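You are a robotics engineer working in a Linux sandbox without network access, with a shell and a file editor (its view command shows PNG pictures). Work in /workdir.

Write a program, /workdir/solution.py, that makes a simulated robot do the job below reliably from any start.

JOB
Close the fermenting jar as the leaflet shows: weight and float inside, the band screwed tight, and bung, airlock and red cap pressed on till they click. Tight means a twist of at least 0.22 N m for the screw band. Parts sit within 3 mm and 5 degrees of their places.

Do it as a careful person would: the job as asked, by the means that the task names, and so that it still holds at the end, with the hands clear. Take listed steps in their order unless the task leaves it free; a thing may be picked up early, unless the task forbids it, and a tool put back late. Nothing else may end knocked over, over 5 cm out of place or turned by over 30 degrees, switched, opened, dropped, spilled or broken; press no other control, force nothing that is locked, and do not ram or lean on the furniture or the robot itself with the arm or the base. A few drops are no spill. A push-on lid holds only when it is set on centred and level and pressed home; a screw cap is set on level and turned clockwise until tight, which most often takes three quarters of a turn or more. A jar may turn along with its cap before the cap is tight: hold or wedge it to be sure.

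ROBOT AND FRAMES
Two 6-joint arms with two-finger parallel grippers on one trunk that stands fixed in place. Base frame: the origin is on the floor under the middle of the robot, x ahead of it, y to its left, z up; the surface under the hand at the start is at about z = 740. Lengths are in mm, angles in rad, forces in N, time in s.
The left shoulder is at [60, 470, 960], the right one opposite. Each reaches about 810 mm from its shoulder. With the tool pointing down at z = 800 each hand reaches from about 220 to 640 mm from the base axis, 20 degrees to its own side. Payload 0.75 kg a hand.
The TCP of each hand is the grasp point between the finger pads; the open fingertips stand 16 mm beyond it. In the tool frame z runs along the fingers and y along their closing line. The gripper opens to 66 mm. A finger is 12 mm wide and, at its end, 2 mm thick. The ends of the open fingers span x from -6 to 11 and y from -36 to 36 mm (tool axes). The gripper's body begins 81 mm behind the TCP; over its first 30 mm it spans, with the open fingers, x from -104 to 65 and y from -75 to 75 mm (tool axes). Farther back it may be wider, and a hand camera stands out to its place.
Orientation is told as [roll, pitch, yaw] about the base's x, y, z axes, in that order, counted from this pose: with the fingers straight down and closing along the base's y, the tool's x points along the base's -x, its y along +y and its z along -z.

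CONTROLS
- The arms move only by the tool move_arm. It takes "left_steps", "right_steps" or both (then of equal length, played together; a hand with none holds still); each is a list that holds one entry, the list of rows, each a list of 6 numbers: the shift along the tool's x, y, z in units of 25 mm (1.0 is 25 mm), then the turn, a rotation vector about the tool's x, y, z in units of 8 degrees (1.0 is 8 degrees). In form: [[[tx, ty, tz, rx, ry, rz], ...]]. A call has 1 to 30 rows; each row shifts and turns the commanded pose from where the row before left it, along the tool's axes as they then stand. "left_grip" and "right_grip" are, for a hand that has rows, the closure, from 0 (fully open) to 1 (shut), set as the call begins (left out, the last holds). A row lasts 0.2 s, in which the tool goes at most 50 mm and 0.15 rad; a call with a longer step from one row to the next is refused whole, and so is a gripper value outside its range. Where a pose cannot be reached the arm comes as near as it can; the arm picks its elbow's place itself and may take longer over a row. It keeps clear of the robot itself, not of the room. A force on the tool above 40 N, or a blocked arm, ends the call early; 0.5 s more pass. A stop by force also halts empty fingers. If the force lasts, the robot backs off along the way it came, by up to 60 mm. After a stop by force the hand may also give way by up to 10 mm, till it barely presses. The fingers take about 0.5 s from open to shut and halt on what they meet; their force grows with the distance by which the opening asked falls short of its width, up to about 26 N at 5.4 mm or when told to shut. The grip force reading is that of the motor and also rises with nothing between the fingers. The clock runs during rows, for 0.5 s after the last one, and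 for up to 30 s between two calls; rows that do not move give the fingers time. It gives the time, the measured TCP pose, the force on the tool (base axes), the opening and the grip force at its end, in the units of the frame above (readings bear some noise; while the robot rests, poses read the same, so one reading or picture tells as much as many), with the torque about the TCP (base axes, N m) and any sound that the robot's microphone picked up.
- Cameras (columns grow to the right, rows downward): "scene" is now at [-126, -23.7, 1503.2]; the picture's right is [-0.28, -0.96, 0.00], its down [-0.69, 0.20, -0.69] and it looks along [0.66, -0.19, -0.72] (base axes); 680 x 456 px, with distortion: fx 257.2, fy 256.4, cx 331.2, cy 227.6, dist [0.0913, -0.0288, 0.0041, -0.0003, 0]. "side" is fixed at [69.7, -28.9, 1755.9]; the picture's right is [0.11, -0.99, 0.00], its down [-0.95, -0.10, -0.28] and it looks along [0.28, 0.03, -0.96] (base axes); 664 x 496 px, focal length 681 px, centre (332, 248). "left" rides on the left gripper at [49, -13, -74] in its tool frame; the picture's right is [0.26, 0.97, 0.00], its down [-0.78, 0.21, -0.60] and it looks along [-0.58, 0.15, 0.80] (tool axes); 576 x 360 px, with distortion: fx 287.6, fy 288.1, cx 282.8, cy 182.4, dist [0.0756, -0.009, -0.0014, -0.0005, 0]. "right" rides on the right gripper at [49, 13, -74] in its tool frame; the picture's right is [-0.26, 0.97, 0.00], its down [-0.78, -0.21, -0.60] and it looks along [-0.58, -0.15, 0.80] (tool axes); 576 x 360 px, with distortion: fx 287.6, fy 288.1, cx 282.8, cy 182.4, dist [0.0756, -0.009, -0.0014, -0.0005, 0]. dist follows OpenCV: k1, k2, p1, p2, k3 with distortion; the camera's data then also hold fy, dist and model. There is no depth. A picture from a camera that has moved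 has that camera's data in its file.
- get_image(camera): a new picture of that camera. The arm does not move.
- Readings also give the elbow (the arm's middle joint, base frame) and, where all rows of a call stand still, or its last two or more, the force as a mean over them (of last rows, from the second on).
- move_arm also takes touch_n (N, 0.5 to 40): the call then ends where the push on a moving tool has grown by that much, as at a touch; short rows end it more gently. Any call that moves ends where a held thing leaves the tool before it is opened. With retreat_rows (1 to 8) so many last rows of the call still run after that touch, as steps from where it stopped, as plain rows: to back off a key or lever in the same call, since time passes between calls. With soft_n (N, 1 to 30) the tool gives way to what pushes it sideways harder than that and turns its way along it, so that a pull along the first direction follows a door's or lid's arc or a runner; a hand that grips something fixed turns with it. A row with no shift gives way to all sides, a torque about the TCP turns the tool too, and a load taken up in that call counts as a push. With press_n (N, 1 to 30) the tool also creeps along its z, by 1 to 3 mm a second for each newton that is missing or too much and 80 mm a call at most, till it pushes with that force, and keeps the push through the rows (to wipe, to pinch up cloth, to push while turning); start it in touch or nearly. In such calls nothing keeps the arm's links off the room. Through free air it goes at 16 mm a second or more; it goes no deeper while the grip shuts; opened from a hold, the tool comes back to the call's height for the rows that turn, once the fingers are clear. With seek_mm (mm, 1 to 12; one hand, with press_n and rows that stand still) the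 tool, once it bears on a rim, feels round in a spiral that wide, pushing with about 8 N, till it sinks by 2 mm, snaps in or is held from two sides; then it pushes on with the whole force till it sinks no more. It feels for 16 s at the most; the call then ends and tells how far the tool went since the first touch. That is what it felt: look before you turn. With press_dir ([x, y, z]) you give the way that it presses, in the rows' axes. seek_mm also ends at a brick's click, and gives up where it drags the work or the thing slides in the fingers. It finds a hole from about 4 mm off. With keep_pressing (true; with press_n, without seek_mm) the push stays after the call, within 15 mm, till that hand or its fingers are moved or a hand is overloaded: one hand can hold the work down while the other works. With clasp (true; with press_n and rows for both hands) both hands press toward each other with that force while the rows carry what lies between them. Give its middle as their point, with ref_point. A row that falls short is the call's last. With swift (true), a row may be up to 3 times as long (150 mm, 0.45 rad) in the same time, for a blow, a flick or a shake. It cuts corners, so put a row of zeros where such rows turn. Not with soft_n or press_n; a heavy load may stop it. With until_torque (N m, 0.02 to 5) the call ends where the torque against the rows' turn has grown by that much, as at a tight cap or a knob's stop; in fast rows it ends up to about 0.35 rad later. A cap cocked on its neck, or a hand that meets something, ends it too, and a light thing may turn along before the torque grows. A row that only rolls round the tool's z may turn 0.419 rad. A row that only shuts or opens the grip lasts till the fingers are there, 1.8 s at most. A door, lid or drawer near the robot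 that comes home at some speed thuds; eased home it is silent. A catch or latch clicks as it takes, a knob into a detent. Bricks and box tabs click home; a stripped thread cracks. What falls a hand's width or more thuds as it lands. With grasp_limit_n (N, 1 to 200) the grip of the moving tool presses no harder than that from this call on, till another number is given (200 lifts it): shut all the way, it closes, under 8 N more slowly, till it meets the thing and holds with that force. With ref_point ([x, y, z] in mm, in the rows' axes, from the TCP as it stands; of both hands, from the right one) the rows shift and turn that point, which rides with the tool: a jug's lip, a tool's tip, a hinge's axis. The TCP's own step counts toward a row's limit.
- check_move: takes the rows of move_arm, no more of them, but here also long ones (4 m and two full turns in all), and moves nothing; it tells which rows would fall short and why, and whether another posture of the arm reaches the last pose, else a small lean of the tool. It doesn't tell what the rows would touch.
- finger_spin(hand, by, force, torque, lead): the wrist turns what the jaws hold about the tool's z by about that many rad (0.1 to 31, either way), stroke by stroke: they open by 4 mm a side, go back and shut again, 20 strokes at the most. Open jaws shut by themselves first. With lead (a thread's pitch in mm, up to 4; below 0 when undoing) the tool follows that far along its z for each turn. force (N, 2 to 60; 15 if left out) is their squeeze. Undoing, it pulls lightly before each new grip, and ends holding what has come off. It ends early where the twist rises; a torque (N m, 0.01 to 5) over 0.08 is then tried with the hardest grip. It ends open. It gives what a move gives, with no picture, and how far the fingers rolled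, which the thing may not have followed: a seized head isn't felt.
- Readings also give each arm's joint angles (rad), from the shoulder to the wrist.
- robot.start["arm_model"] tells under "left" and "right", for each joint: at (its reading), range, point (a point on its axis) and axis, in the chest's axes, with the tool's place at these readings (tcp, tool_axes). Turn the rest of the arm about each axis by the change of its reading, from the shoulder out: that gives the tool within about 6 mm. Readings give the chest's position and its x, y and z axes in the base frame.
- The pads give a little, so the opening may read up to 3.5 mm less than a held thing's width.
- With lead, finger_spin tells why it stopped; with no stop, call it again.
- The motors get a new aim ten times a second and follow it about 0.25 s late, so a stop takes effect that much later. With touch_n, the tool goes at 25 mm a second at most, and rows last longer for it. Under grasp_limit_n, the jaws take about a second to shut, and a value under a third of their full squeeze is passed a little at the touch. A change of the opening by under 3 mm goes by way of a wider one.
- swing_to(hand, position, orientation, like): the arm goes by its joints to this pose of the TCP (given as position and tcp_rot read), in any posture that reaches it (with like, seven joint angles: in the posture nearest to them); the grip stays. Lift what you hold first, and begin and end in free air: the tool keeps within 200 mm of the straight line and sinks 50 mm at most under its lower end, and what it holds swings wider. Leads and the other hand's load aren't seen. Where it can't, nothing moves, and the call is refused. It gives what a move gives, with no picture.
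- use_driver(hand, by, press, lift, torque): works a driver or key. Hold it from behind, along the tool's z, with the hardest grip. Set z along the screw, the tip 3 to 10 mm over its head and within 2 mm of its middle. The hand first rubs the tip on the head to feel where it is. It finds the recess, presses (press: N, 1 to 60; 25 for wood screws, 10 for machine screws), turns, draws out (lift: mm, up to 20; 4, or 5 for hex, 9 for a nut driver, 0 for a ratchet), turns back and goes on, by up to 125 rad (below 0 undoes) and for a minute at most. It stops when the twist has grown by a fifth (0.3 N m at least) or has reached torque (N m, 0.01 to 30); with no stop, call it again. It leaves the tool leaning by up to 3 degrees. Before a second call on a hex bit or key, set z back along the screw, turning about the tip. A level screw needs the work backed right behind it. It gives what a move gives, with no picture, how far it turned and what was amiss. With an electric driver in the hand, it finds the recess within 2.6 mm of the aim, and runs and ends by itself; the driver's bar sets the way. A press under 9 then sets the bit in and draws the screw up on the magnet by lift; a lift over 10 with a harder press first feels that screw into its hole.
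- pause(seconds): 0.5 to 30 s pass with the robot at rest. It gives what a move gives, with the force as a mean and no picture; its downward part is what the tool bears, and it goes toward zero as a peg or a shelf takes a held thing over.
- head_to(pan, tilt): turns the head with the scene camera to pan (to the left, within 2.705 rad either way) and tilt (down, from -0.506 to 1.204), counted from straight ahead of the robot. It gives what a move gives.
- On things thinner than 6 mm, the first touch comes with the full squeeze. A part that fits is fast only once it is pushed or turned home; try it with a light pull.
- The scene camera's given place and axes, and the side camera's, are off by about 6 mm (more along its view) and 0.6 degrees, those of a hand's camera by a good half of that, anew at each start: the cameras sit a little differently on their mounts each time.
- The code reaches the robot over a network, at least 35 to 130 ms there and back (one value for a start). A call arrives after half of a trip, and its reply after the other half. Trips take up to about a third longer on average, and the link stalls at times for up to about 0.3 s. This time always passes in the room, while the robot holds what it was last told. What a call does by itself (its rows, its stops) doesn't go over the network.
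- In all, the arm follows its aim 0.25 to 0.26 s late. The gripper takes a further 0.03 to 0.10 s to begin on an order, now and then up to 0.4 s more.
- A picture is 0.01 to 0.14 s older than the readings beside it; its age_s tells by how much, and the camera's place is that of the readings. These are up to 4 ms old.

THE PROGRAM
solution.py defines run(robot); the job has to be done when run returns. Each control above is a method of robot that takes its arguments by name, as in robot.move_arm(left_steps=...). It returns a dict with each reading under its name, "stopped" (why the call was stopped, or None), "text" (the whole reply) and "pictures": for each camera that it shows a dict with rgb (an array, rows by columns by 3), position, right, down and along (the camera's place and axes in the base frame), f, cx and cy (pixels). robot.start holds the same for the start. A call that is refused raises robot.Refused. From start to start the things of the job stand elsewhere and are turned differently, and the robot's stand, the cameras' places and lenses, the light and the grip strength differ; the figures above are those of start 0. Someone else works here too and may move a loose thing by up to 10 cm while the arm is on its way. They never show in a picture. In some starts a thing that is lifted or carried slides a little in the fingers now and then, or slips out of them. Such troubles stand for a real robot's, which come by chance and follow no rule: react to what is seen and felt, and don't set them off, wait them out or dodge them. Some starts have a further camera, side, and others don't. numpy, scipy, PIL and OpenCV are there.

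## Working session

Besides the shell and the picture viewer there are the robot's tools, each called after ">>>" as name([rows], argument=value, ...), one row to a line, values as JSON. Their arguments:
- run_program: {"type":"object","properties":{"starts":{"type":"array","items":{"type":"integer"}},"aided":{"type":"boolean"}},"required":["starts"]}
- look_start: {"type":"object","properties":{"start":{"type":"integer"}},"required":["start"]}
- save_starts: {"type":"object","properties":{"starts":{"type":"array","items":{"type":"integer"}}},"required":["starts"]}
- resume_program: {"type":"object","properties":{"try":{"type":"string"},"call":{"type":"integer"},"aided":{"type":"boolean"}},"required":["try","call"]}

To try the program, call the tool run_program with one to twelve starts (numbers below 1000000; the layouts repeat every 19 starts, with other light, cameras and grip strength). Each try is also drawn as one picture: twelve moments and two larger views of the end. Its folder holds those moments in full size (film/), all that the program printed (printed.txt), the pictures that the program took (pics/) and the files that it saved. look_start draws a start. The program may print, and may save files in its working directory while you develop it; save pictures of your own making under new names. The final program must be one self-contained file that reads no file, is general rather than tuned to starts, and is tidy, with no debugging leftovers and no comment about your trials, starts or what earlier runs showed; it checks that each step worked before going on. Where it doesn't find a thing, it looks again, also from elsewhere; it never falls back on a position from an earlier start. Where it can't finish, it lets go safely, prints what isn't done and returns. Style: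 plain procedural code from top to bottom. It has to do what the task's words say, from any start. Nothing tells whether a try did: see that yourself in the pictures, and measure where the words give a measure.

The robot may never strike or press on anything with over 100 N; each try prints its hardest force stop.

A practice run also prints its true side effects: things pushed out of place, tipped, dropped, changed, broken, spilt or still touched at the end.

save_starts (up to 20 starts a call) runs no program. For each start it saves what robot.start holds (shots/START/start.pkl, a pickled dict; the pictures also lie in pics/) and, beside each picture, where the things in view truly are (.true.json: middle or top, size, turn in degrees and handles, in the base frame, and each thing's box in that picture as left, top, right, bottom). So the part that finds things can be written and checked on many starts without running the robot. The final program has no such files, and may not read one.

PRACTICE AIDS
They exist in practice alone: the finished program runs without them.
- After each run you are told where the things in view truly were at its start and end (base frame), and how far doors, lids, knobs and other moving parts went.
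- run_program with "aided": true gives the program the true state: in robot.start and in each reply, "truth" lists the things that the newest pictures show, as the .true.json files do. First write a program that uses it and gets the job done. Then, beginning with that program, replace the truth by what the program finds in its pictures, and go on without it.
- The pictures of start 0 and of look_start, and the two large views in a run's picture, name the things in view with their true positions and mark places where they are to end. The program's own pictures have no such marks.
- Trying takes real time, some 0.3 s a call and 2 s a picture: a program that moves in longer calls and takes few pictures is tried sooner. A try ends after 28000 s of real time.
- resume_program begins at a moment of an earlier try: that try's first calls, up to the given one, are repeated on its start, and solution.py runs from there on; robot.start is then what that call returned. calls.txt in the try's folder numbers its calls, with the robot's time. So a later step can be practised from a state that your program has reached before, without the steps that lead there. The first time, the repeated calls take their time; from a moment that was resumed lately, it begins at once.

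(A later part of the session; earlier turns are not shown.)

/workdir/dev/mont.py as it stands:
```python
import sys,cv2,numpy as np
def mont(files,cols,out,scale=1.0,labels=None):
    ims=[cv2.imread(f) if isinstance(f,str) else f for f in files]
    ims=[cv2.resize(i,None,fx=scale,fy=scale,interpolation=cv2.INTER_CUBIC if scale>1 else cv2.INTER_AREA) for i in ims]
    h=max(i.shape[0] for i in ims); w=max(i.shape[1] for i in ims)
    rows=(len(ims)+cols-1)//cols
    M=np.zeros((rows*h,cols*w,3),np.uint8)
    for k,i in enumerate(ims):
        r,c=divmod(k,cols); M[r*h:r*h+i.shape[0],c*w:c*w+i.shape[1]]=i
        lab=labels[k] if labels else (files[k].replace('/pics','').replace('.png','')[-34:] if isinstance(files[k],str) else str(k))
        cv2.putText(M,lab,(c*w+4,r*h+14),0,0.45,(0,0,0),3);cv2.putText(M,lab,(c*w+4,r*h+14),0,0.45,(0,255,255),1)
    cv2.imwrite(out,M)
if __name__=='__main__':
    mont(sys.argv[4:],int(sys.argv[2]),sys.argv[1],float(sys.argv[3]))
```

View /workdir/v/a.png

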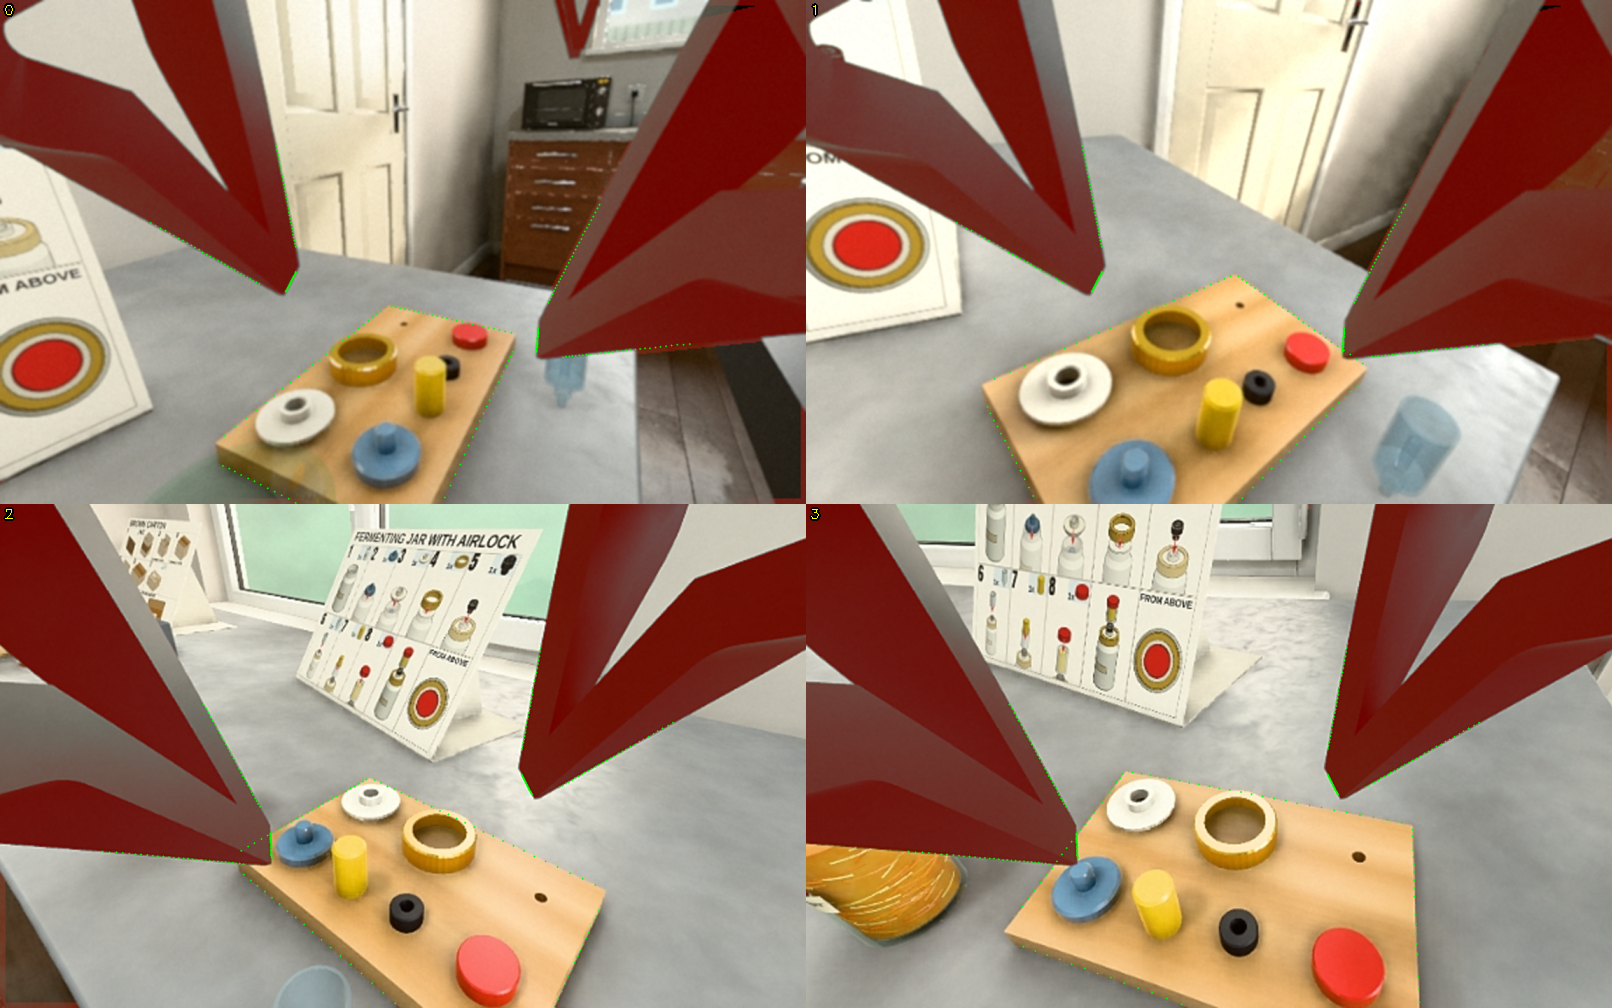

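```bash
cd /workdir && ls && ls src dev runs | head -150 && cat src/10_head.py src/20_arm.py
```

```text
callno.py
cmdat.py
dev
lg.py
mont.py
pics
runs
rv.py
shots
solution.py
src
start0
tools_list.py
v
dev:
base.py
ctl.py
e1.py
e10.py
e11.py
e12.py
e13.py
e14.py
e15.py
e16.py
e17.py
e18.py
e2.py
e3.py
e4.py
e5.py
e6.py
e7.py
e8.py
e9.py
errfit.py
fing.py
kfit.py
kin.py
layouts.py
mont.py
off.py
pnp.py
rd.py
rec.py
t1.py
tc.py
vis.py
wrap.py

runs:
002_start0
003_start0
003_start19
003_start38
003_start57
004_start0
004_start38
005_start0
006_start0
007_start0
008_start0
009_start0
010_start0
011_start0
012_start0
013_start0
014_start0
015_start0
016_start0
017_start0
018_start0
019_start0
020_start0
021_start0
022_start0
023_start0
024_start0
025_start0
026_start0
027_start0
028_start0
029_start0
030_start0
031_start0
031_start4
031_start9
032_start4
033_start7
034_start16
034_start18
034_start2
034_start4
034_start8
034_start9
035_start16
035_start17
035_start18
035_start2
035_start26
035_start4
035_start41
035_start53
035_start63
035_start8
035_start88
035_start9

src:
10_head.py
20_arm.py
30_see.py
40_calib.py
"""Close the fermenting jar: weight, lid, screw band, bung, airlock, float and red cap.

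Lengths are in mm and angles in rad. Both arms are first calibrated on the parts board. One hand
then fits each part while the camera of the other hand watches from the side.
"""
import cv2
import numpy as np
from scipy.optimize import least_squares
from scipy.spatial.transform import Rotation

TABLE_Z = 740.0
BOARD = np.array([250.0, 160.0, 18.0])
UP = np.array([0.0, 0.0, 1.0])

SIDE = {"left": -1.0, "right": 1.0}
OTHER = {"left": "right", "right": "left"}
SHOULDER = {hand: np.array([60.0, -470.0 * side, 960.0]) for hand, side in SIDE.items()}
UPPER_ARM, FOREARM, WRIST, KINK = 305.9, 300.0, 199.8, 0.196
DOWN = np.diag([-1.0, 1.0, -1.0])
FLANGE = np.array([[0.0, 0.0, 1.0], [0.0, 1.0, 0.0], [-1.0, 0.0, 0.0]])
TIP = np.array([4.6, 0.0, 16.0])
FULL_OPENING = 66.0
# How far a motor's aim leads its joint while the joint falls (first row) or rises (second row).
LEAD = np.array([[0.0, -32.0, -14.0, 0.0, -7.0, 0.0], [0.0, -3.0, -1.0, 0.0, 3.0, 0.0]]) / 1000
LEAD_RANGE = np.array([3.0, 14.0, 10.0, 6.0, 8.0, 8.0]) / 1000

# The four corners of a fingertip and of the finger 40 mm back, y counted outward from its pad.
FINGER = np.array([[[9.54, 1.71, 16], [9.54, -0.05, 16], [-0.29, -0.05, 16], [-0.29, 1.71, 16]],
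                   [[17.39, 19.52, -24], [17.39, 3.98, -24], [-14.77, 3.98, -24], [-14.77, 19.52, -24]]])

GRID_STEP = 4.0
GRID = np.dstack(np.meshgrid(np.arange(150, 760, GRID_STEP), np.arange(-600, 560, GRID_STEP), indexing="ij"))

link = {}
arms = {}
board = {}
things = {}


# ---------------------------------------------------------------- geometry

def unit(vector):
    return vector / np.maximum(np.linalg.norm(vector, axis=-1, keepdims=True), 1e-9)


def turn(vector):
    return Rotation.from_rotvec(vector).as_matrix()


def about(axis, angle):
    """Rotation about the x (0), y (1) or z (2) axis."""
    i, j = (axis + 1) % 3, (axis + 2) % 3
    matrix = np.eye(3)
    matrix[i, i] = matrix[j, j] = np.cos(angle)
    matrix[j, i], matrix[i, j] = np.sin(angle), -np.sin(angle)
    return matrix


def apart(a, b):
    """Horizontal distance."""
    return np.linalg.norm(np.asarray(a)[..., :2] - np.asarray(b)[..., :2], axis=-1)


def at_height(point, z):
    return np.array([point[0], point[1], z])


def forward(hand, q):
    """Place and axes of the tool for six joint angles."""
    side = SIDE[hand]
    axes = about(2, side * q[0]) @ about(1, q[1])
    place = SHOULDER[hand] + axes @ about(1, KINK)[:, 2] * UPPER_ARM
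    axes = axes @ about(1, q[2] - np.pi / 2)
    place = place + axes[:, 0] * FOREARM
    axes = axes @ about(0, side * q[3]) @ about(1, q[4]) @ about(0, side * q[5])
    return place + axes[:, 0] * WRIST, axes @ FLANGE


def inverse(hand, point, lean, roll=0.0, ref=TIP):
    """Joint angles that put the tool's point ref there, the tool leaning away from the shoulder."""
    lever = about(1, -lean) @ DOWN @ about(2, roll) @ (ref + WRIST * UP)
    away = point - SHOULDER[hand]
    out = np.sqrt(max(away[0] ** 2 + away[1] ** 2 - lever[1] ** 2, 1.0))
    azimuth = np.arctan2(away[1], away[0]) - np.arctan2(lever[1], out)
    r, h = out - lever[0], away[2] - lever[2]
    cosine = (r * r + h * h - UPPER_ARM ** 2 - FOREARM ** 2) / (2 * UPPER_ARM * FOREARM)
    bend = np.arccos(np.clip(cosine, -1, 1))
    lift = np.arctan2(r, h) - np.arctan2(FOREARM * np.sin(bend), UPPER_ARM + FOREARM * np.cos(bend))
    return np.array([SIDE[hand] * azimuth, lift - KINK, bend + KINK, 0.0,
                     np.pi - lean - lift - bend, SIDE[hand] * roll])


def reaches(hand, point, lean, roll=0.0, ref=TIP, bend=0.5):
    """Whether the arm gets there with its elbow still bent that much."""
    q = inverse(hand, point, lean, roll, ref)
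    return bend + KINK < q[2] < 2.9 and -1.0 < q[1] < 1.15 and -1.7 < q[4] < 2.1


# ---------------------------------------------------------------- moving the arms

def call(control, **arguments):
    """Use a control of the robot, and keep its readings and the sounds that it heard."""
    reply = getattr(link["robot"], control)(**arguments)
    link["reply"] = reply
    link["heard"] += (reply.get("heard") or "").split()
    return reply


def reading(hand, name):
    return np.array(link["reply"][f"{hand}_{name}"], float)


def joints(hand):
    """The joint readings, refined by the finer reading of the tool's place."""
    q = np.delete(reading(hand, "joint angles"), 2)
    miss = reading(hand, "position") - forward(hand, q)[0]
    return q + np.linalg.pinv(levers(hand, q, np.zeros(3)), rcond=0.05) @ miss


def levers(hand, q, ref):
    """How far the tool's point ref moves for each rad of each joint."""
    poses = [forward(hand, q + step) for step in np.eye(7, 6, -1) * 1e-5]
    points = np.array([place + axes @ ref for place, axes in poses])
    return (points[1:] - points[0]).T / 1e-5


def pose(hand):
    return forward(hand, joints(hand) + arms[hand]["offset"])


def where(hand, ref=TIP):
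    place, axes = pose(hand)
    return place + axes @ ref


def attitude(hand):
    """Lean and roll of the tool."""
    q = joints(hand) + arms[hand]["offset"]
    axes = about(2, -SIDE[hand] * q[0]) @ forward(hand, q)[1]
    return np.arctan2(axes[0, 2], -axes[2, 2]), np.arctan2(axes[1, 0], axes[1, 1])


def swing(hand, q):
    """Go by the joints. This also tells exactly where the motors aim."""
    arm = arms[hand]
    aim = q + arm["lead"].mean(axis=0)
    place, axes = forward(hand, aim)
    call("swing_to", hand=hand, position=place.tolist(), like=np.insert(aim, 2, 0.0).tolist(),
         orientation=Rotation.from_matrix(axes @ DOWN).as_euler("xyz").tolist())
    arm["aim"] = aim


def play(hand, aims, opening=None, **options):
    """Send a series of joint aims as rows. Tells whether they ran through."""
    arm = arms[hand]
    rows = []
    for aim in aims:
        row = row_between(hand, arm["aim"], aim)
        count = 2 + int(max(np.linalg.norm(row[:3]) / 1.8, np.linalg.norm(row[3:])))
        series = np.linspace(arm["aim"], aim, count)
        rows += [row_between(hand, *pair) for pair in zip(series, series[1:])]
        arm["aim"] = aim
    if opening is not None:
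        options[f"{hand}_grip"] = float(np.clip(1 - opening / FULL_OPENING, 0, 1))
    for first in range(0, len(rows), 30):
        if call("move_arm", **{f"{hand}_steps": [rows[first:first + 30]]}, **options)["stopped"]:
            swing(hand, joints(hand))
            return False
    return True


def row_between(hand, first, second):
    (start, axes), (end, turned) = forward(hand, first), forward(hand, second)
    spin = Rotation.from_matrix(axes.T @ turned).as_rotvec()
    return np.r_[(end - start) @ axes / 25, np.degrees(spin) / 8].tolist()


def drive(hand, path, learn=True, **options):
    """Follow a joint path, each motor leading by its friction, and end with the motors at ease."""
    lead = arms[hand]["lead"]
    steps = np.diff(np.vstack([joints(hand), path]), axis=0)
    leads = np.where(steps > 1e-5, lead[1], np.where(steps < -1e-5, lead[0], lead.mean(axis=0)))
    aims = list(path + leads)
    ease = path[-1] + lead.mean(axis=0)
    if not play(hand, aims + [aims[-1], ease], **options):
        raise RuntimeError(f"the {hand} arm was stopped on its way")
    if learn:
        moved = np.array([steps[-1] < -1e-5, steps[-1] > 1e-5])
        lead += moved * (path[-1] - joints(hand)) * [0, 0.8, 0.6, 0, 0.4, 0]
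        np.clip(lead, LEAD - LEAD_RANGE, LEAD + LEAD_RANGE, out=lead)


def move(hand, point, lean, roll=0.0, ref=TIP, step=25.0, **options):
    """Bring the tool's point ref there in a straight line."""
    if not reaches(hand, point, lean, roll, ref, bend=0.2):
        raise RuntimeError(f"the {hand} arm cannot reach {np.round(point)}")
    start, end = np.r_[where(hand, ref), attitude(hand)], np.r_[point, lean, roll]
    count = 2 + int(np.linalg.norm((end - start) / [step, step, step, 0.08, 0.12]))
    path = [inverse(hand, s[:3], s[3], s[4], ref) for s in np.linspace(start, end, count)[1:]]
    drive(hand, path - arms[hand]["offset"], **options)


def nudge(hand, shift, ref=TIP, **options):
    """A small shift by the waist, shoulder and wrist; the elbow, which sticks, stays as it is."""
    q = joints(hand)
    lever = levers(hand, q + arms[hand]["offset"], ref)[:, [0, 1, 4]]
    change = np.linalg.solve(lever, shift)
    q[[0, 3, 5]] = arms[hand]["aim"][[0, 3, 5]]
    q[[0, 1, 4]] += change * (np.abs(change) * np.linalg.norm(lever, axis=0) > [0.1, 0.5, 0.25])
    drive(hand, q[None], **options)


def settle(hand, point, ref=TIP, within=0.5):
    """Nudge the tool's point ref until it is there. Tells whether it got there."""
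    for _ in range(8):
        miss = point - where(hand, ref)
        if np.hypot(*miss[:2]) < within and abs(miss[2]) < 2 * within:
            return True
        nudge(hand, miss, ref)
    return False


def grip(hand, opening, force=200):
    """Set the opening of the fingers; gives the width at which they stand."""
    play(hand, [arms[hand]["aim"]] * 6, opening=opening, grasp_limit_n=force)
    return float(reading(hand, "grip_width"))


def park_place(hand):
    return np.array([330.0, -430.0 * SIDE[hand], 1040.0])
```

```bash
cd /workdir && cat src/30_see.py src/40_calib.py
```

```text
# ---------------------------------------------------------------- pictures

def as_view(picture):
    u, _, v = np.linalg.svd(np.array([picture["right"], picture["down"], picture["along"]]).T)
    image = cv2.GaussianBlur(np.asarray(picture["rgb"], np.float32), (0, 0), 0.7)
    return {"place": np.array(picture["position"], float), "axes": u @ v, "image": image,
            "focal": np.array([picture["f"], picture.get("fy", picture["f"])]),
            "centre": np.array([picture["cx"], picture["cy"]]),
            "dist": np.array(picture.get("dist", np.zeros(5))),
            "free": np.pad(np.ones(np.subtract(image.shape[:2], 8), np.float32), 4)}


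def look(hand):
    """A picture of a hand's camera, with the camera's calibrated pose."""
    view = as_view(link["robot"].get_image(camera=hand)["pictures"][hand])
    view["hand"] = hand
    view["arms"] = {each: (joints(each), float(reading(each, "grip_width"))) for each in SIDE}
    return locate_view(view)


def camera_pose(hand, q, offset, mount):
    place, axes = forward(hand, q + offset)
    return {"place": place + axes @ mount["place"], "axes": axes @ mount["axes"]}


def locate_view(view):
    """Set the camera's pose from the calibration, and blank out the fingers of both hands."""
    own = view["hand"]
    view.update(camera_pose(own, view["arms"][own][0], arms[own]["offset"], arms[own]["mount"]))
    view["free"][4:-4, 4:-4] = 1
    height, width = view["free"].shape
    for hand, (q, opening) in view["arms"].items():
        place, axes = forward(hand, q + arms[hand]["offset"])
        for side in (1, -1):
            corners = place + finger_corners(opening, side, 1.55) @ axes.T
            if ((corners - view["place"]) @ view["axes"][:, 2]).min() > 10:
                pixels = project(view, corners)
                if hand == own:
                    pixels = np.vstack([pixels, [width * (side > 0), height]])
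                hull = cv2.convexHull(np.round(pixels).astype(np.int32))
                cv2.fillConvexPoly(view["free"], hull, 0)
                cv2.polylines(view["free"], [hull], True, 0, 6)
    return view


def finger_corners(opening, side, length):
    """The corners of a fingertip and of a cut through the finger farther back, in tool axes."""
    corners = np.vstack([FINGER[0], FINGER[0] + length * (FINGER[1] - FINGER[0])])
    return (corners + [0, opening / 2, 0]) * [1, side, 1]


def project(view, points):
    return lens(view, (points - view["place"]) @ view["axes"])


def lens(view, seen):
    k1, k2, p1, p2, k3 = view["dist"]
    depth = np.maximum(seen[..., 2], 1e-3)
    x, y = np.clip(seen[..., 0] / depth, -1.5, 1.5), np.clip(seen[..., 1] / depth, -1.1, 1.1)
    square = x * x + y * y
    gain = 1 + square * (k1 + square * (k2 + square * k3))
    bent = [x * gain + 2 * p1 * x * y + p2 * (square + 2 * x * x),
            y * gain + 2 * p2 * x * y + p1 * (square + 2 * y * y)]
    return np.stack(bent, axis=-1) * view["focal"] + view["centre"]


def sample(image, pixels, border=cv2.BORDER_CONSTANT):
    grid = pixels.reshape(len(pixels), -1, 2).astype(np.float32)
    values = cv2.remap(image, grid, None, cv2.INTER_LINEAR, borderMode=border)
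    return values.reshape(pixels.shape[:-1] + image.shape[2:])


def tint(view, colour):
    """How much each pixel has of a colour, whatever the exposure."""
    r, g, b = np.moveaxis(view["image"] + 8, -1, 0)
    if colour in ("black", "white"):
        bright = np.percentile(b, 80)
        return np.clip(b / bright if colour == "white" else 1.4 - (r + g + b) / bright, 0, 1.5)
    red, yellow, blue = (r - g) / (r + g), (g - b) / (g + b), (b - r) / (b + r + 40)
    return {"red": np.clip(3 * red - 0.6, 0, 1), "orange": np.clip(-3 * blue, 0, 2),
            "yellow": np.clip(2 * yellow - 3 * np.abs(red), 0, 1), "wood": np.clip((r - b) / 90, 0, 1.5),
            "blue": np.clip(3 * blue, 0, 1), "pale blue": np.clip(6 * blue, -0.5, 1.2)}[colour]


def grain(image, blur, floor):
    """The direction of the edges as a doubled angle, of length 1 where an edge is clear."""
    smooth = np.atleast_3d(cv2.GaussianBlur(image, (0, 0), blur))
    dy, dx = np.gradient(smooth, axis=(0, 1))
    power = (dx * dx + dy * dy).sum(axis=-1, keepdims=True) + floor ** 2
    return np.dstack([(dx * dx - dy * dy).sum(axis=-1), 2 * (dx * dy).sum(axis=-1)]) / power


def doubled(normals):
    return np.stack([normals[:, 0] ** 2 - normals[:, 1] ** 2, 2 * normals[:, 0] * normals[:, 1]], -1)


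def trace(view, points, tangents, outward):
    """Pixels of points on an outline, and the outline's outward normals in the picture."""
    pixels = project(view, points)
    along = unit(project(view, points + 0.1 * tangents) - pixels)
    normals = along[:, ::-1] * [1, -1]
    sense = ((project(view, points + 0.1 * outward) - pixels) * normals).sum(axis=1)
    return pixels, normals * np.where(sense < 0, -1, 1)[:, None]


def edges(image, pixels, normals, reach):
    """The edge near each pixel along its normal, with a weight. A grey image must fall outward."""
    steps = np.arange(-reach - 1, reach + 1.01, 0.5)
    lines = pixels[:, None] + steps[:, None] * normals[:, None]
    along = (normals[:, ::-1] * [1, -1])[:, None]
    values = sum(sample(image, lines + k * along, cv2.BORDER_REPLICATE) for k in (-1.5, 0, 1.5)) / 3
    fall = values[:, :-2] - values[:, 2:]
    fall = np.maximum(fall, 0) if image.ndim == 2 else np.linalg.norm(fall, axis=-1)
    before, here, after = fall[:, :-2], fall[:, 1:-1], fall[:, 2:]
    merit = (here >= before) * (here > after) * np.sqrt(here) * np.exp(-(steps[2:-2] / reach) ** 2)
    best = np.arange(len(pixels)), merit.argmax(axis=1)
    curve = np.minimum(before[best] - 2 * here[best] + after[best], -1e-6)
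    shift = steps[2:-2][best[1]] + 0.25 * np.clip((before[best] - after[best]) / curve, -1, 1)
    return pixels + shift[:, None] * normals, (merit[best] > 0) * np.clip((here[best] - 2.5) / 12, 0, 1)


def from_above(views, maps, z):
    """The mean of the views' maps over a level grid at height z, as far as it is seen."""
    total, count = 0.0, 0.1 * len(views)
    for view, values in zip(views, maps):
        pixels = project(view, np.dstack([GRID, np.broadcast_to(z, GRID.shape[:2])]))
        seen = sample(view["free"], pixels)
        total, count = total + seen * sample(values, pixels), count + seen
    return (total / count).astype(np.float32)


# ---------------------------------------------------------------- calibration on the board

def find_board():
    """Find the wooden board roughly with the head's camera, turning the head if need be."""
    span = np.arange(-45, 46) * GRID_STEP
    cells = np.dstack(np.meshgrid(span, span, indexing="ij"))
    for pan in (0.0, -0.4, 0.4):
        call("head_to", pan=pan, tilt=0.9)
        view = as_view(link["robot"].get_image(camera="scene")["pictures"]["scene"])
        wood = from_above([view], [np.minimum(tint(view, "wood"), 0.9)], TABLE_Z + BOARD[2])
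        guesses = []
        for yaw in np.arange(0, np.pi, 0.04):
            beyond = (np.abs(cells @ about(2, yaw)[:2, :2]) - BOARD[:2] / 2).max(axis=-1)
            score = cv2.filter2D(wood, -1, contrast_kernel(beyond, 24))
            guesses.append((score.max(), *GRID.reshape(-1, 2)[score.argmax()], yaw))
        if max(guesses)[0] > 0.2:
            board["pose"] = np.array(max(guesses)[1:])
            return
    raise RuntimeError("the parts board was not found")


def contrast_kernel(beyond, rim):
    """Weights that compare the inside of a shape with a rim around it."""
    inside, around = beyond < 0, (beyond > 0) & (beyond < rim)
    return (inside / inside.sum() - around / around.sum()).astype(np.float32)


def beyond_board(points):
    """Distance outside the board's edge, below 0 on the board."""
    local = (np.asarray(points)[..., :2] - board["pose"][:2]) @ about(2, board["pose"][2])[:2, :2]
    over = np.abs(local) - BOARD[:2] / 2
    return np.linalg.norm(np.maximum(over, 0), axis=-1) + np.minimum(over.max(axis=-1), 0)


def ground(points):
    return TABLE_Z + BOARD[2] * (beyond_board(points) < 0)


def on_board(view, board_pose):
    """The view with its camera's pose counted from the board."""
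    axes = about(2, board_pose[2])
    return dict(view, place=(view["place"] - at_height(board_pose, TABLE_Z)) @ axes, axes=axes.T @ view["axes"])


def board_outline(view):
    """Where the wood meets the background: lower edges on the near sides, upper ones on the far."""
    lines = []
    for k in range(4):
        outward, along = about(2, k * np.pi / 2).T[:2]
        middle = outward * BOARD / 2
        middle[2] = 0.0 if (view["place"] - middle) @ outward > 0 else BOARD[2]
        lines += [(middle + t * along * BOARD, along, outward) for t in np.linspace(-0.47, 0.47, 25)]
    return np.moveaxis(lines, 1, 0)


def finger_outline(opening):
    lines = []
    for side in (1, -1):
        corners = finger_corners(opening, side, 1.0)
        for a, b, last in ((0, 4, 0.8), (2, 6, 0.8), (1, 2, 0.8)):
            along, outward = corners[b] - corners[a], corners[[a, b]].mean(axis=0) - corners.mean(axis=0)
            lines += [(corners[a] + t * along, unit(along), unit(outward)) for t in np.linspace(0.15, last, 30)]
    return np.moveaxis(lines, 1, 0)


def swivel(view, wood):
    """The view turned so that the board's outline falls on the edges of the wood."""
    outline = board_outline(view)
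    normals = trace(view, *outline)[1]
    slope = np.dstack(np.gradient(cv2.GaussianBlur(wood, (0, 0), 4))[::-1])
    slope *= view["free"][..., None] / (np.linalg.norm(slope, axis=-1, keepdims=True) + 3)
    span = np.arange(-0.2, 0.201, 0.0125)
    turns = turn(np.stack(np.meshgrid(span, span, np.arange(-0.12, 0.13, 0.04)), -1).reshape(-1, 3))
    pixels = lens(view, (outline[0] - view["place"]) @ view["axes"] @ turns)
    return dict(view, axes=view["axes"] @ turns[(sample(slope, pixels) * normals).sum(axis=(1, 2)).argmin()])


def calibrate(views):
    """Fit joint offsets, camera mounts and the board's pose to the edges of board and fingers."""
    spread = np.r_[30, 30, 0.1, np.tile(np.repeat([0.04, 0.04, 4.0, 0.007], 3), 2)]
    woods = [90 * tint(view, "wood") for view in views]
    steady = {}
    for hand in SIDE:
        own = [view for view in views if view["hand"] == hand]
        dark = -np.mean([view["image"].max(axis=-1) for view in own], axis=0)
        steady[hand] = own[0], dark, finger_outline(np.mean([view["arms"][hand][1] for view in own]))

    def model(x):
        change = x * spread
        fitted = {hand: {"offset": arms[hand]["offset"] + part[:6],
                         "mount": {"place": arms[hand]["mount"]["place"] + part[6:9],
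                                   "axes": turn(part[9:]) @ arms[hand]["mount"]["axes"]}}
                  for hand, part in zip(SIDE, change[3:].reshape(2, 12))}
        return board["pose"] + change[:3], fitted

    def cameras(x):
        board_pose, fitted = model(x)
        poses = [camera_pose(v["hand"], v["arms"][v["hand"]][0], **fitted[v["hand"]]) for v in views]
        return ([on_board(dict(view, **each), board_pose) for view, each in zip(views, poses)]
                + [dict(steady[hand][0], **fitted[hand]["mount"]) for hand in SIDE])

    def misses(x, matches):
        return [((project(view, points) - found) * normals).sum(axis=1)
                for view, (points, found, normals) in zip(cameras(x), matches)]

    x = np.zeros(len(spread))
    for number, reach in enumerate((20, 12, 8, 5, 3, 3)):
        matches, weights = [], []
        for k, view in enumerate(cameras(x)):
            if k < len(views):
                view = swivel(view, woods[k]) if number == 0 else view
                image, outline = woods[k], board_outline(view)
            else:
                image, outline = steady[view["hand"]][1:]
            pixels, normals = trace(view, *outline)
            found, weight = edges(image, pixels, normals, reach)
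            matches.append((outline[0], found, normals))
            weights.append(weight * (sample(view["free"], found) if k < len(views) else 1))
        weight = trust = np.concatenate(weights)
        for _ in range(3):
            x = least_squares(lambda x: np.r_[np.concatenate(misses(x, matches)) * trust / 2, x], x, max_nfev=2).x
            miss = np.concatenate(misses(x, matches))
            trust = weight / np.hypot(1, 5 * miss / reach)
    if np.mean((np.abs(miss) < 1.5) * weight) < 0.3:
        return False
    board["pose"], fitted = model(x)
    for hand in SIDE:
        arms[hand].update(fitted[hand])
    return np.mean((np.abs(miss) < 1.5) * weight), np.median(np.abs(miss)[weight > .5])
```

```bash
cd /workdir && cat dev/wrap.py dev/t1.py dev/rd.py dev/off.py dev/tc.py
```

```text
# ======================= dev wrapper
import pickle, time, traceback, faulthandler
T0=time.time();LIMIT=3000;_WD=open('watchdog.txt','w')
def _dog():
    faulthandler.dump_traceback_later(240,exit=True,file=_WD)
    if time.time()-T0>LIMIT: raise SystemExit('dev time limit')
np.set_printoptions(precision=1,suppress=True,linewidth=200)
REC=[];TRUTH={};DRV=[]
def log(*a):
    with open('log.txt','a') as f: print(*a,file=f)
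def _note(r):
    for t in r.get('truth') or []: TRUTH[t['name'].split()[-1]]=t
    if r.get('heard'): log('   >>>',r['heard'])
    if r.get('stopped'): log('   STOPPED',r['stopped'])
    ex=[l for l in r['text'].split('\n') if not l.startswith(('left_','right_','chest','head','clock','heard')) and 'pictures' not in r]
    if ex and 'left_position' in r: log('   TEXT',ex)
    return r
class _R:
    def __init__(s,r): s.r=r;s.start=r.start;s.Refused=r.Refused;s.n=0;_note(r.start)
    def __getattr__(s,k):
        def f(**a):
            _dog();s.n+=1;r=_note(getattr(s.r,k)(**a))
            if k=='get_image':
                c=a['camera'];REC.append(dict(n=s.n,cam=c,tag=TAG[-1],pic={k:v for k,v in r['pictures'][c].items() if k!='rgb'},last={k:v for k,v in link['reply'].items() if k not in('pictures','text','truth')},truth=dict(TRUTH),state=pickle.loads(pickle.dumps((arms,board,things)))))
            return r
        return f
TAG=['']
_drive=drive
def drive(hand,path,**k):
    q0=joints(hand);L=arms[hand]['lead'].copy();_drive(hand,path,**k);DRV.append((hand,q0,np.array(path)[-2:],L,joints(hand),k,TAG[-1]))
_run=run
def run(robot):
    _dog()
    try: _run(_R(robot))
    except BaseException: log(traceback.format_exc());raise
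    finally: faulthandler.cancel_dump_traceback_later();pickle.dump((REC,DRV),open('rec.pkl','wb'))
def picture(c): return link['robot'].get_image(camera=c)['pictures'][c]
def gaze(hand, target, lean, roll, height):
    camera = arms[hand]['mount'][0]
    line = np.array([-0.33, -0.1 * SIDE[hand], 0.93])
    for lean in sorted(np.arange(-0.2, 0.95, 0.05), key=lambda other: abs(other - lean)):
        rise = (about(1, -lean) @ DOWN @ about(2, roll))[2]
        ref = camera + line * (target[2] - height - rise @ (camera - TIP)) / (rise @ line)
        place, axes = forward(hand, inverse(hand, target, lean, roll, ref))
        tip = place + axes @ TIP
        if reaches(hand, target, lean, roll, ref) and 170 < tip[0] < 470 and apart(tip, SHOULDER[hand]) > 280:
            return tip, lean, roll
def run(robot):
    link.update(robot=robot,reply=robot.start,heard=[])
    for h in SIDE:
        arms[h]=dict(offset=np.zeros(6),lead=LEAD.copy());p,R=pose(h);c=robot.start['pictures'][h]
        arms[h]['mount']=(R.T@(c['position']-p),R.T@np.array([c['right'],c['down'],c['along']]).T)
    for h in SIDE: swing(h,inverse(h,park_place(h),0.0))
    call('head_to',pan=0.0,tilt=0.9)
    TAG[0]='over';picture('scene')
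    if 'side' in robot.start['pictures']: picture('side')
    b=np.array([*TRUTH['board']['centre'][:2],758.])
    for h in SIDE:
        TAG[0]='cal';s=SIDE[h]
        for lean,roll,z in((.6,-.3,930),(.35,-1.3,990),(-.1,-.6,950),(.25,0.1,930),(0,.8,1000),(.45,1.3,960)):
            g=gaze(h,b,lean,s*roll,z)
            if g: move(h,*g,step=40);picture(h)
            else: log('none',h,roll)
        TAG[0]='survey'
        for az,r,lean,w in((1.1,400,.35,66),(.7,380,.35,66),(.35,380,.3,66),(.3,280,.05,66),(.3,280,.05,30)):
            tip=at_height(SHOULDER[h]+r*np.array([np.cos(az),s*np.sin(az),0]),1000.)
            if w<66: grip(h,w);TAG[0]='finger'
            else: move(h,tip,lean,step=40)
            picture(h)
        move(h,park_place(h),0.,opening=66)
    log('T',time.time()-T0,link['reply']['clock'])
import pickle,glob,cv2,re,sys,numpy as np
sys.path.insert(0,'/workdir')
from mont import mont
np.set_printoptions(precision=1,suppress=True,linewidth=200)
def load(d):
    d=d if d.startswith('runs') else glob.glob('runs/'+d)[0]
    R,D=pickle.load(open(d+'/rec.pkl','rb'))
    F=sorted((f for f in glob.glob(d+'/pics/*.png')),key=lambda f:int(f.split('/')[-1].split('_')[0]))[-len(R):]
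    for r,f in zip(R,F):
        assert r['cam'] in f;r['file']=f;r['pic']['rgb']=cv2.imread(f)[...,::-1].copy()
    return R
def bgr(r): return (r['pic']['rgb'][::-1,::-1,::-1] if r['cam'] in('left','right') else r['pic']['rgb'][...,::-1]).copy()
if __name__=='__main__':
    R=[r for d in sys.argv[1].split(',') for r in (lambda R:eval('R['+sys.argv[5]+']') if len(sys.argv)>5 else R)([r for r in load(d) if re.search(sys.argv[2],r['tag']+' '+r['cam'])])]
    mont([bgr(r) for r in R],int(sys.argv[3]),'v/a.png',float(sys.argv[4]),[f"{r['n']} {r['tag']} {r['cam']}" for r in R]);print(len(R))
exec(open('dev/rd.py').read().split("if __name__")[0])
import time
for f in sorted(glob.glob('src/*.py')): exec(compile(open(f).read(),f,'exec'))
class Mock:
    def get_image(s,camera): return dict(pictures={camera:s.r['pic']})
    def head_to(s,**k): return link['reply']
def use(r): link.update(robot=Mock(),reply=r['last'],heard=[]);link['robot'].r=r
def vw(r):
    use(r);v=look(r['cam']);v['rec']=r;return v
def restore(r):
    for d,s in zip((arms,board,things),pickle.loads(pickle.dumps(r['state']))): d.clear();d.update(s)
    for a in arms.values():
        if isinstance(a['mount'],tuple): u,_,v=np.linalg.svd(a['mount'][1]);a['mount']=dict(place=a['mount'][0],axes=u@v)
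def overlay(v,X,k=3,box=None,col=(0,255,0),im=None,shade=False):
    if im is None:
        im=v['rec']['pic']['rgb'][...,::-1].copy()
        if shade: im[...,2]=np.maximum(im[...,2],(1-v['free'])*110)
        im=cv2.resize(im,None,fx=k,fy=k,interpolation=cv2.INTER_CUBIC)
    uv=project(v,X)
    for p in uv: cv2.circle(im,tuple(np.round((p+0.5)*k-0.5).astype(int).tolist()),0 if k<2 else 1,col,-1)
    if box:
        m=((uv.min(0)+uv.max(0))/2*k).astype(int);im=cv2.getRectSubPix(im,box if isinstance(box,tuple) else (box,box),(float(m[0]),float(m[1])))
    return im
def flip(im): return im[::-1,::-1].copy()
exec(open('dev/off.py').read())
out={}
for d in sorted(glob.glob('runs/035*'))[:int(sys.argv[1])]:
    R=load(d);restore(R[0]);use(R[0]);t=time.time();find_board();T=R[-1]['truth']['board'];tp=np.array([*T['centre'][:2],np.radians(T['yaw'])%np.pi])
    e0=(board['pose']-tp)*[1,1,57.3];V=[vw(r) for r in R if r['tag']=='cal'];m0={h:arms[h]['mount'] for h in SIDE}
    ok=calibrate(V);print(d[9:],e0,(board['pose']-tp)*[1,1,57.3],np.round(np.array(ok)*10,1),'%.0fs'%(time.time()-t),*[f"{np.degrees(arms[h]['offset'])}{arms[h]['mount']['place']-m0[h]['place']}{np.degrees(Rotation.from_matrix(arms[h]['mount']['axes']@m0[h]['axes'].T).as_rotvec())}" for h in SIDE])
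    out[d]=pickle.loads(pickle.dumps((arms,board,things)))
pickle.dump(out,open('v/cal.pkl','wb'))
I=[]
for v in V[::3]:
    locate_view(v);b=on_board(v,board['pose']);im=overlay(b,board_outline(b)[0],2,shade=True);I.append(flip(overlay(dict(v,**arms[v['hand']]['mount']),finger_outline(66)[0],2,im=im)))
mont(I,2,'v/a.png',0.7)
```

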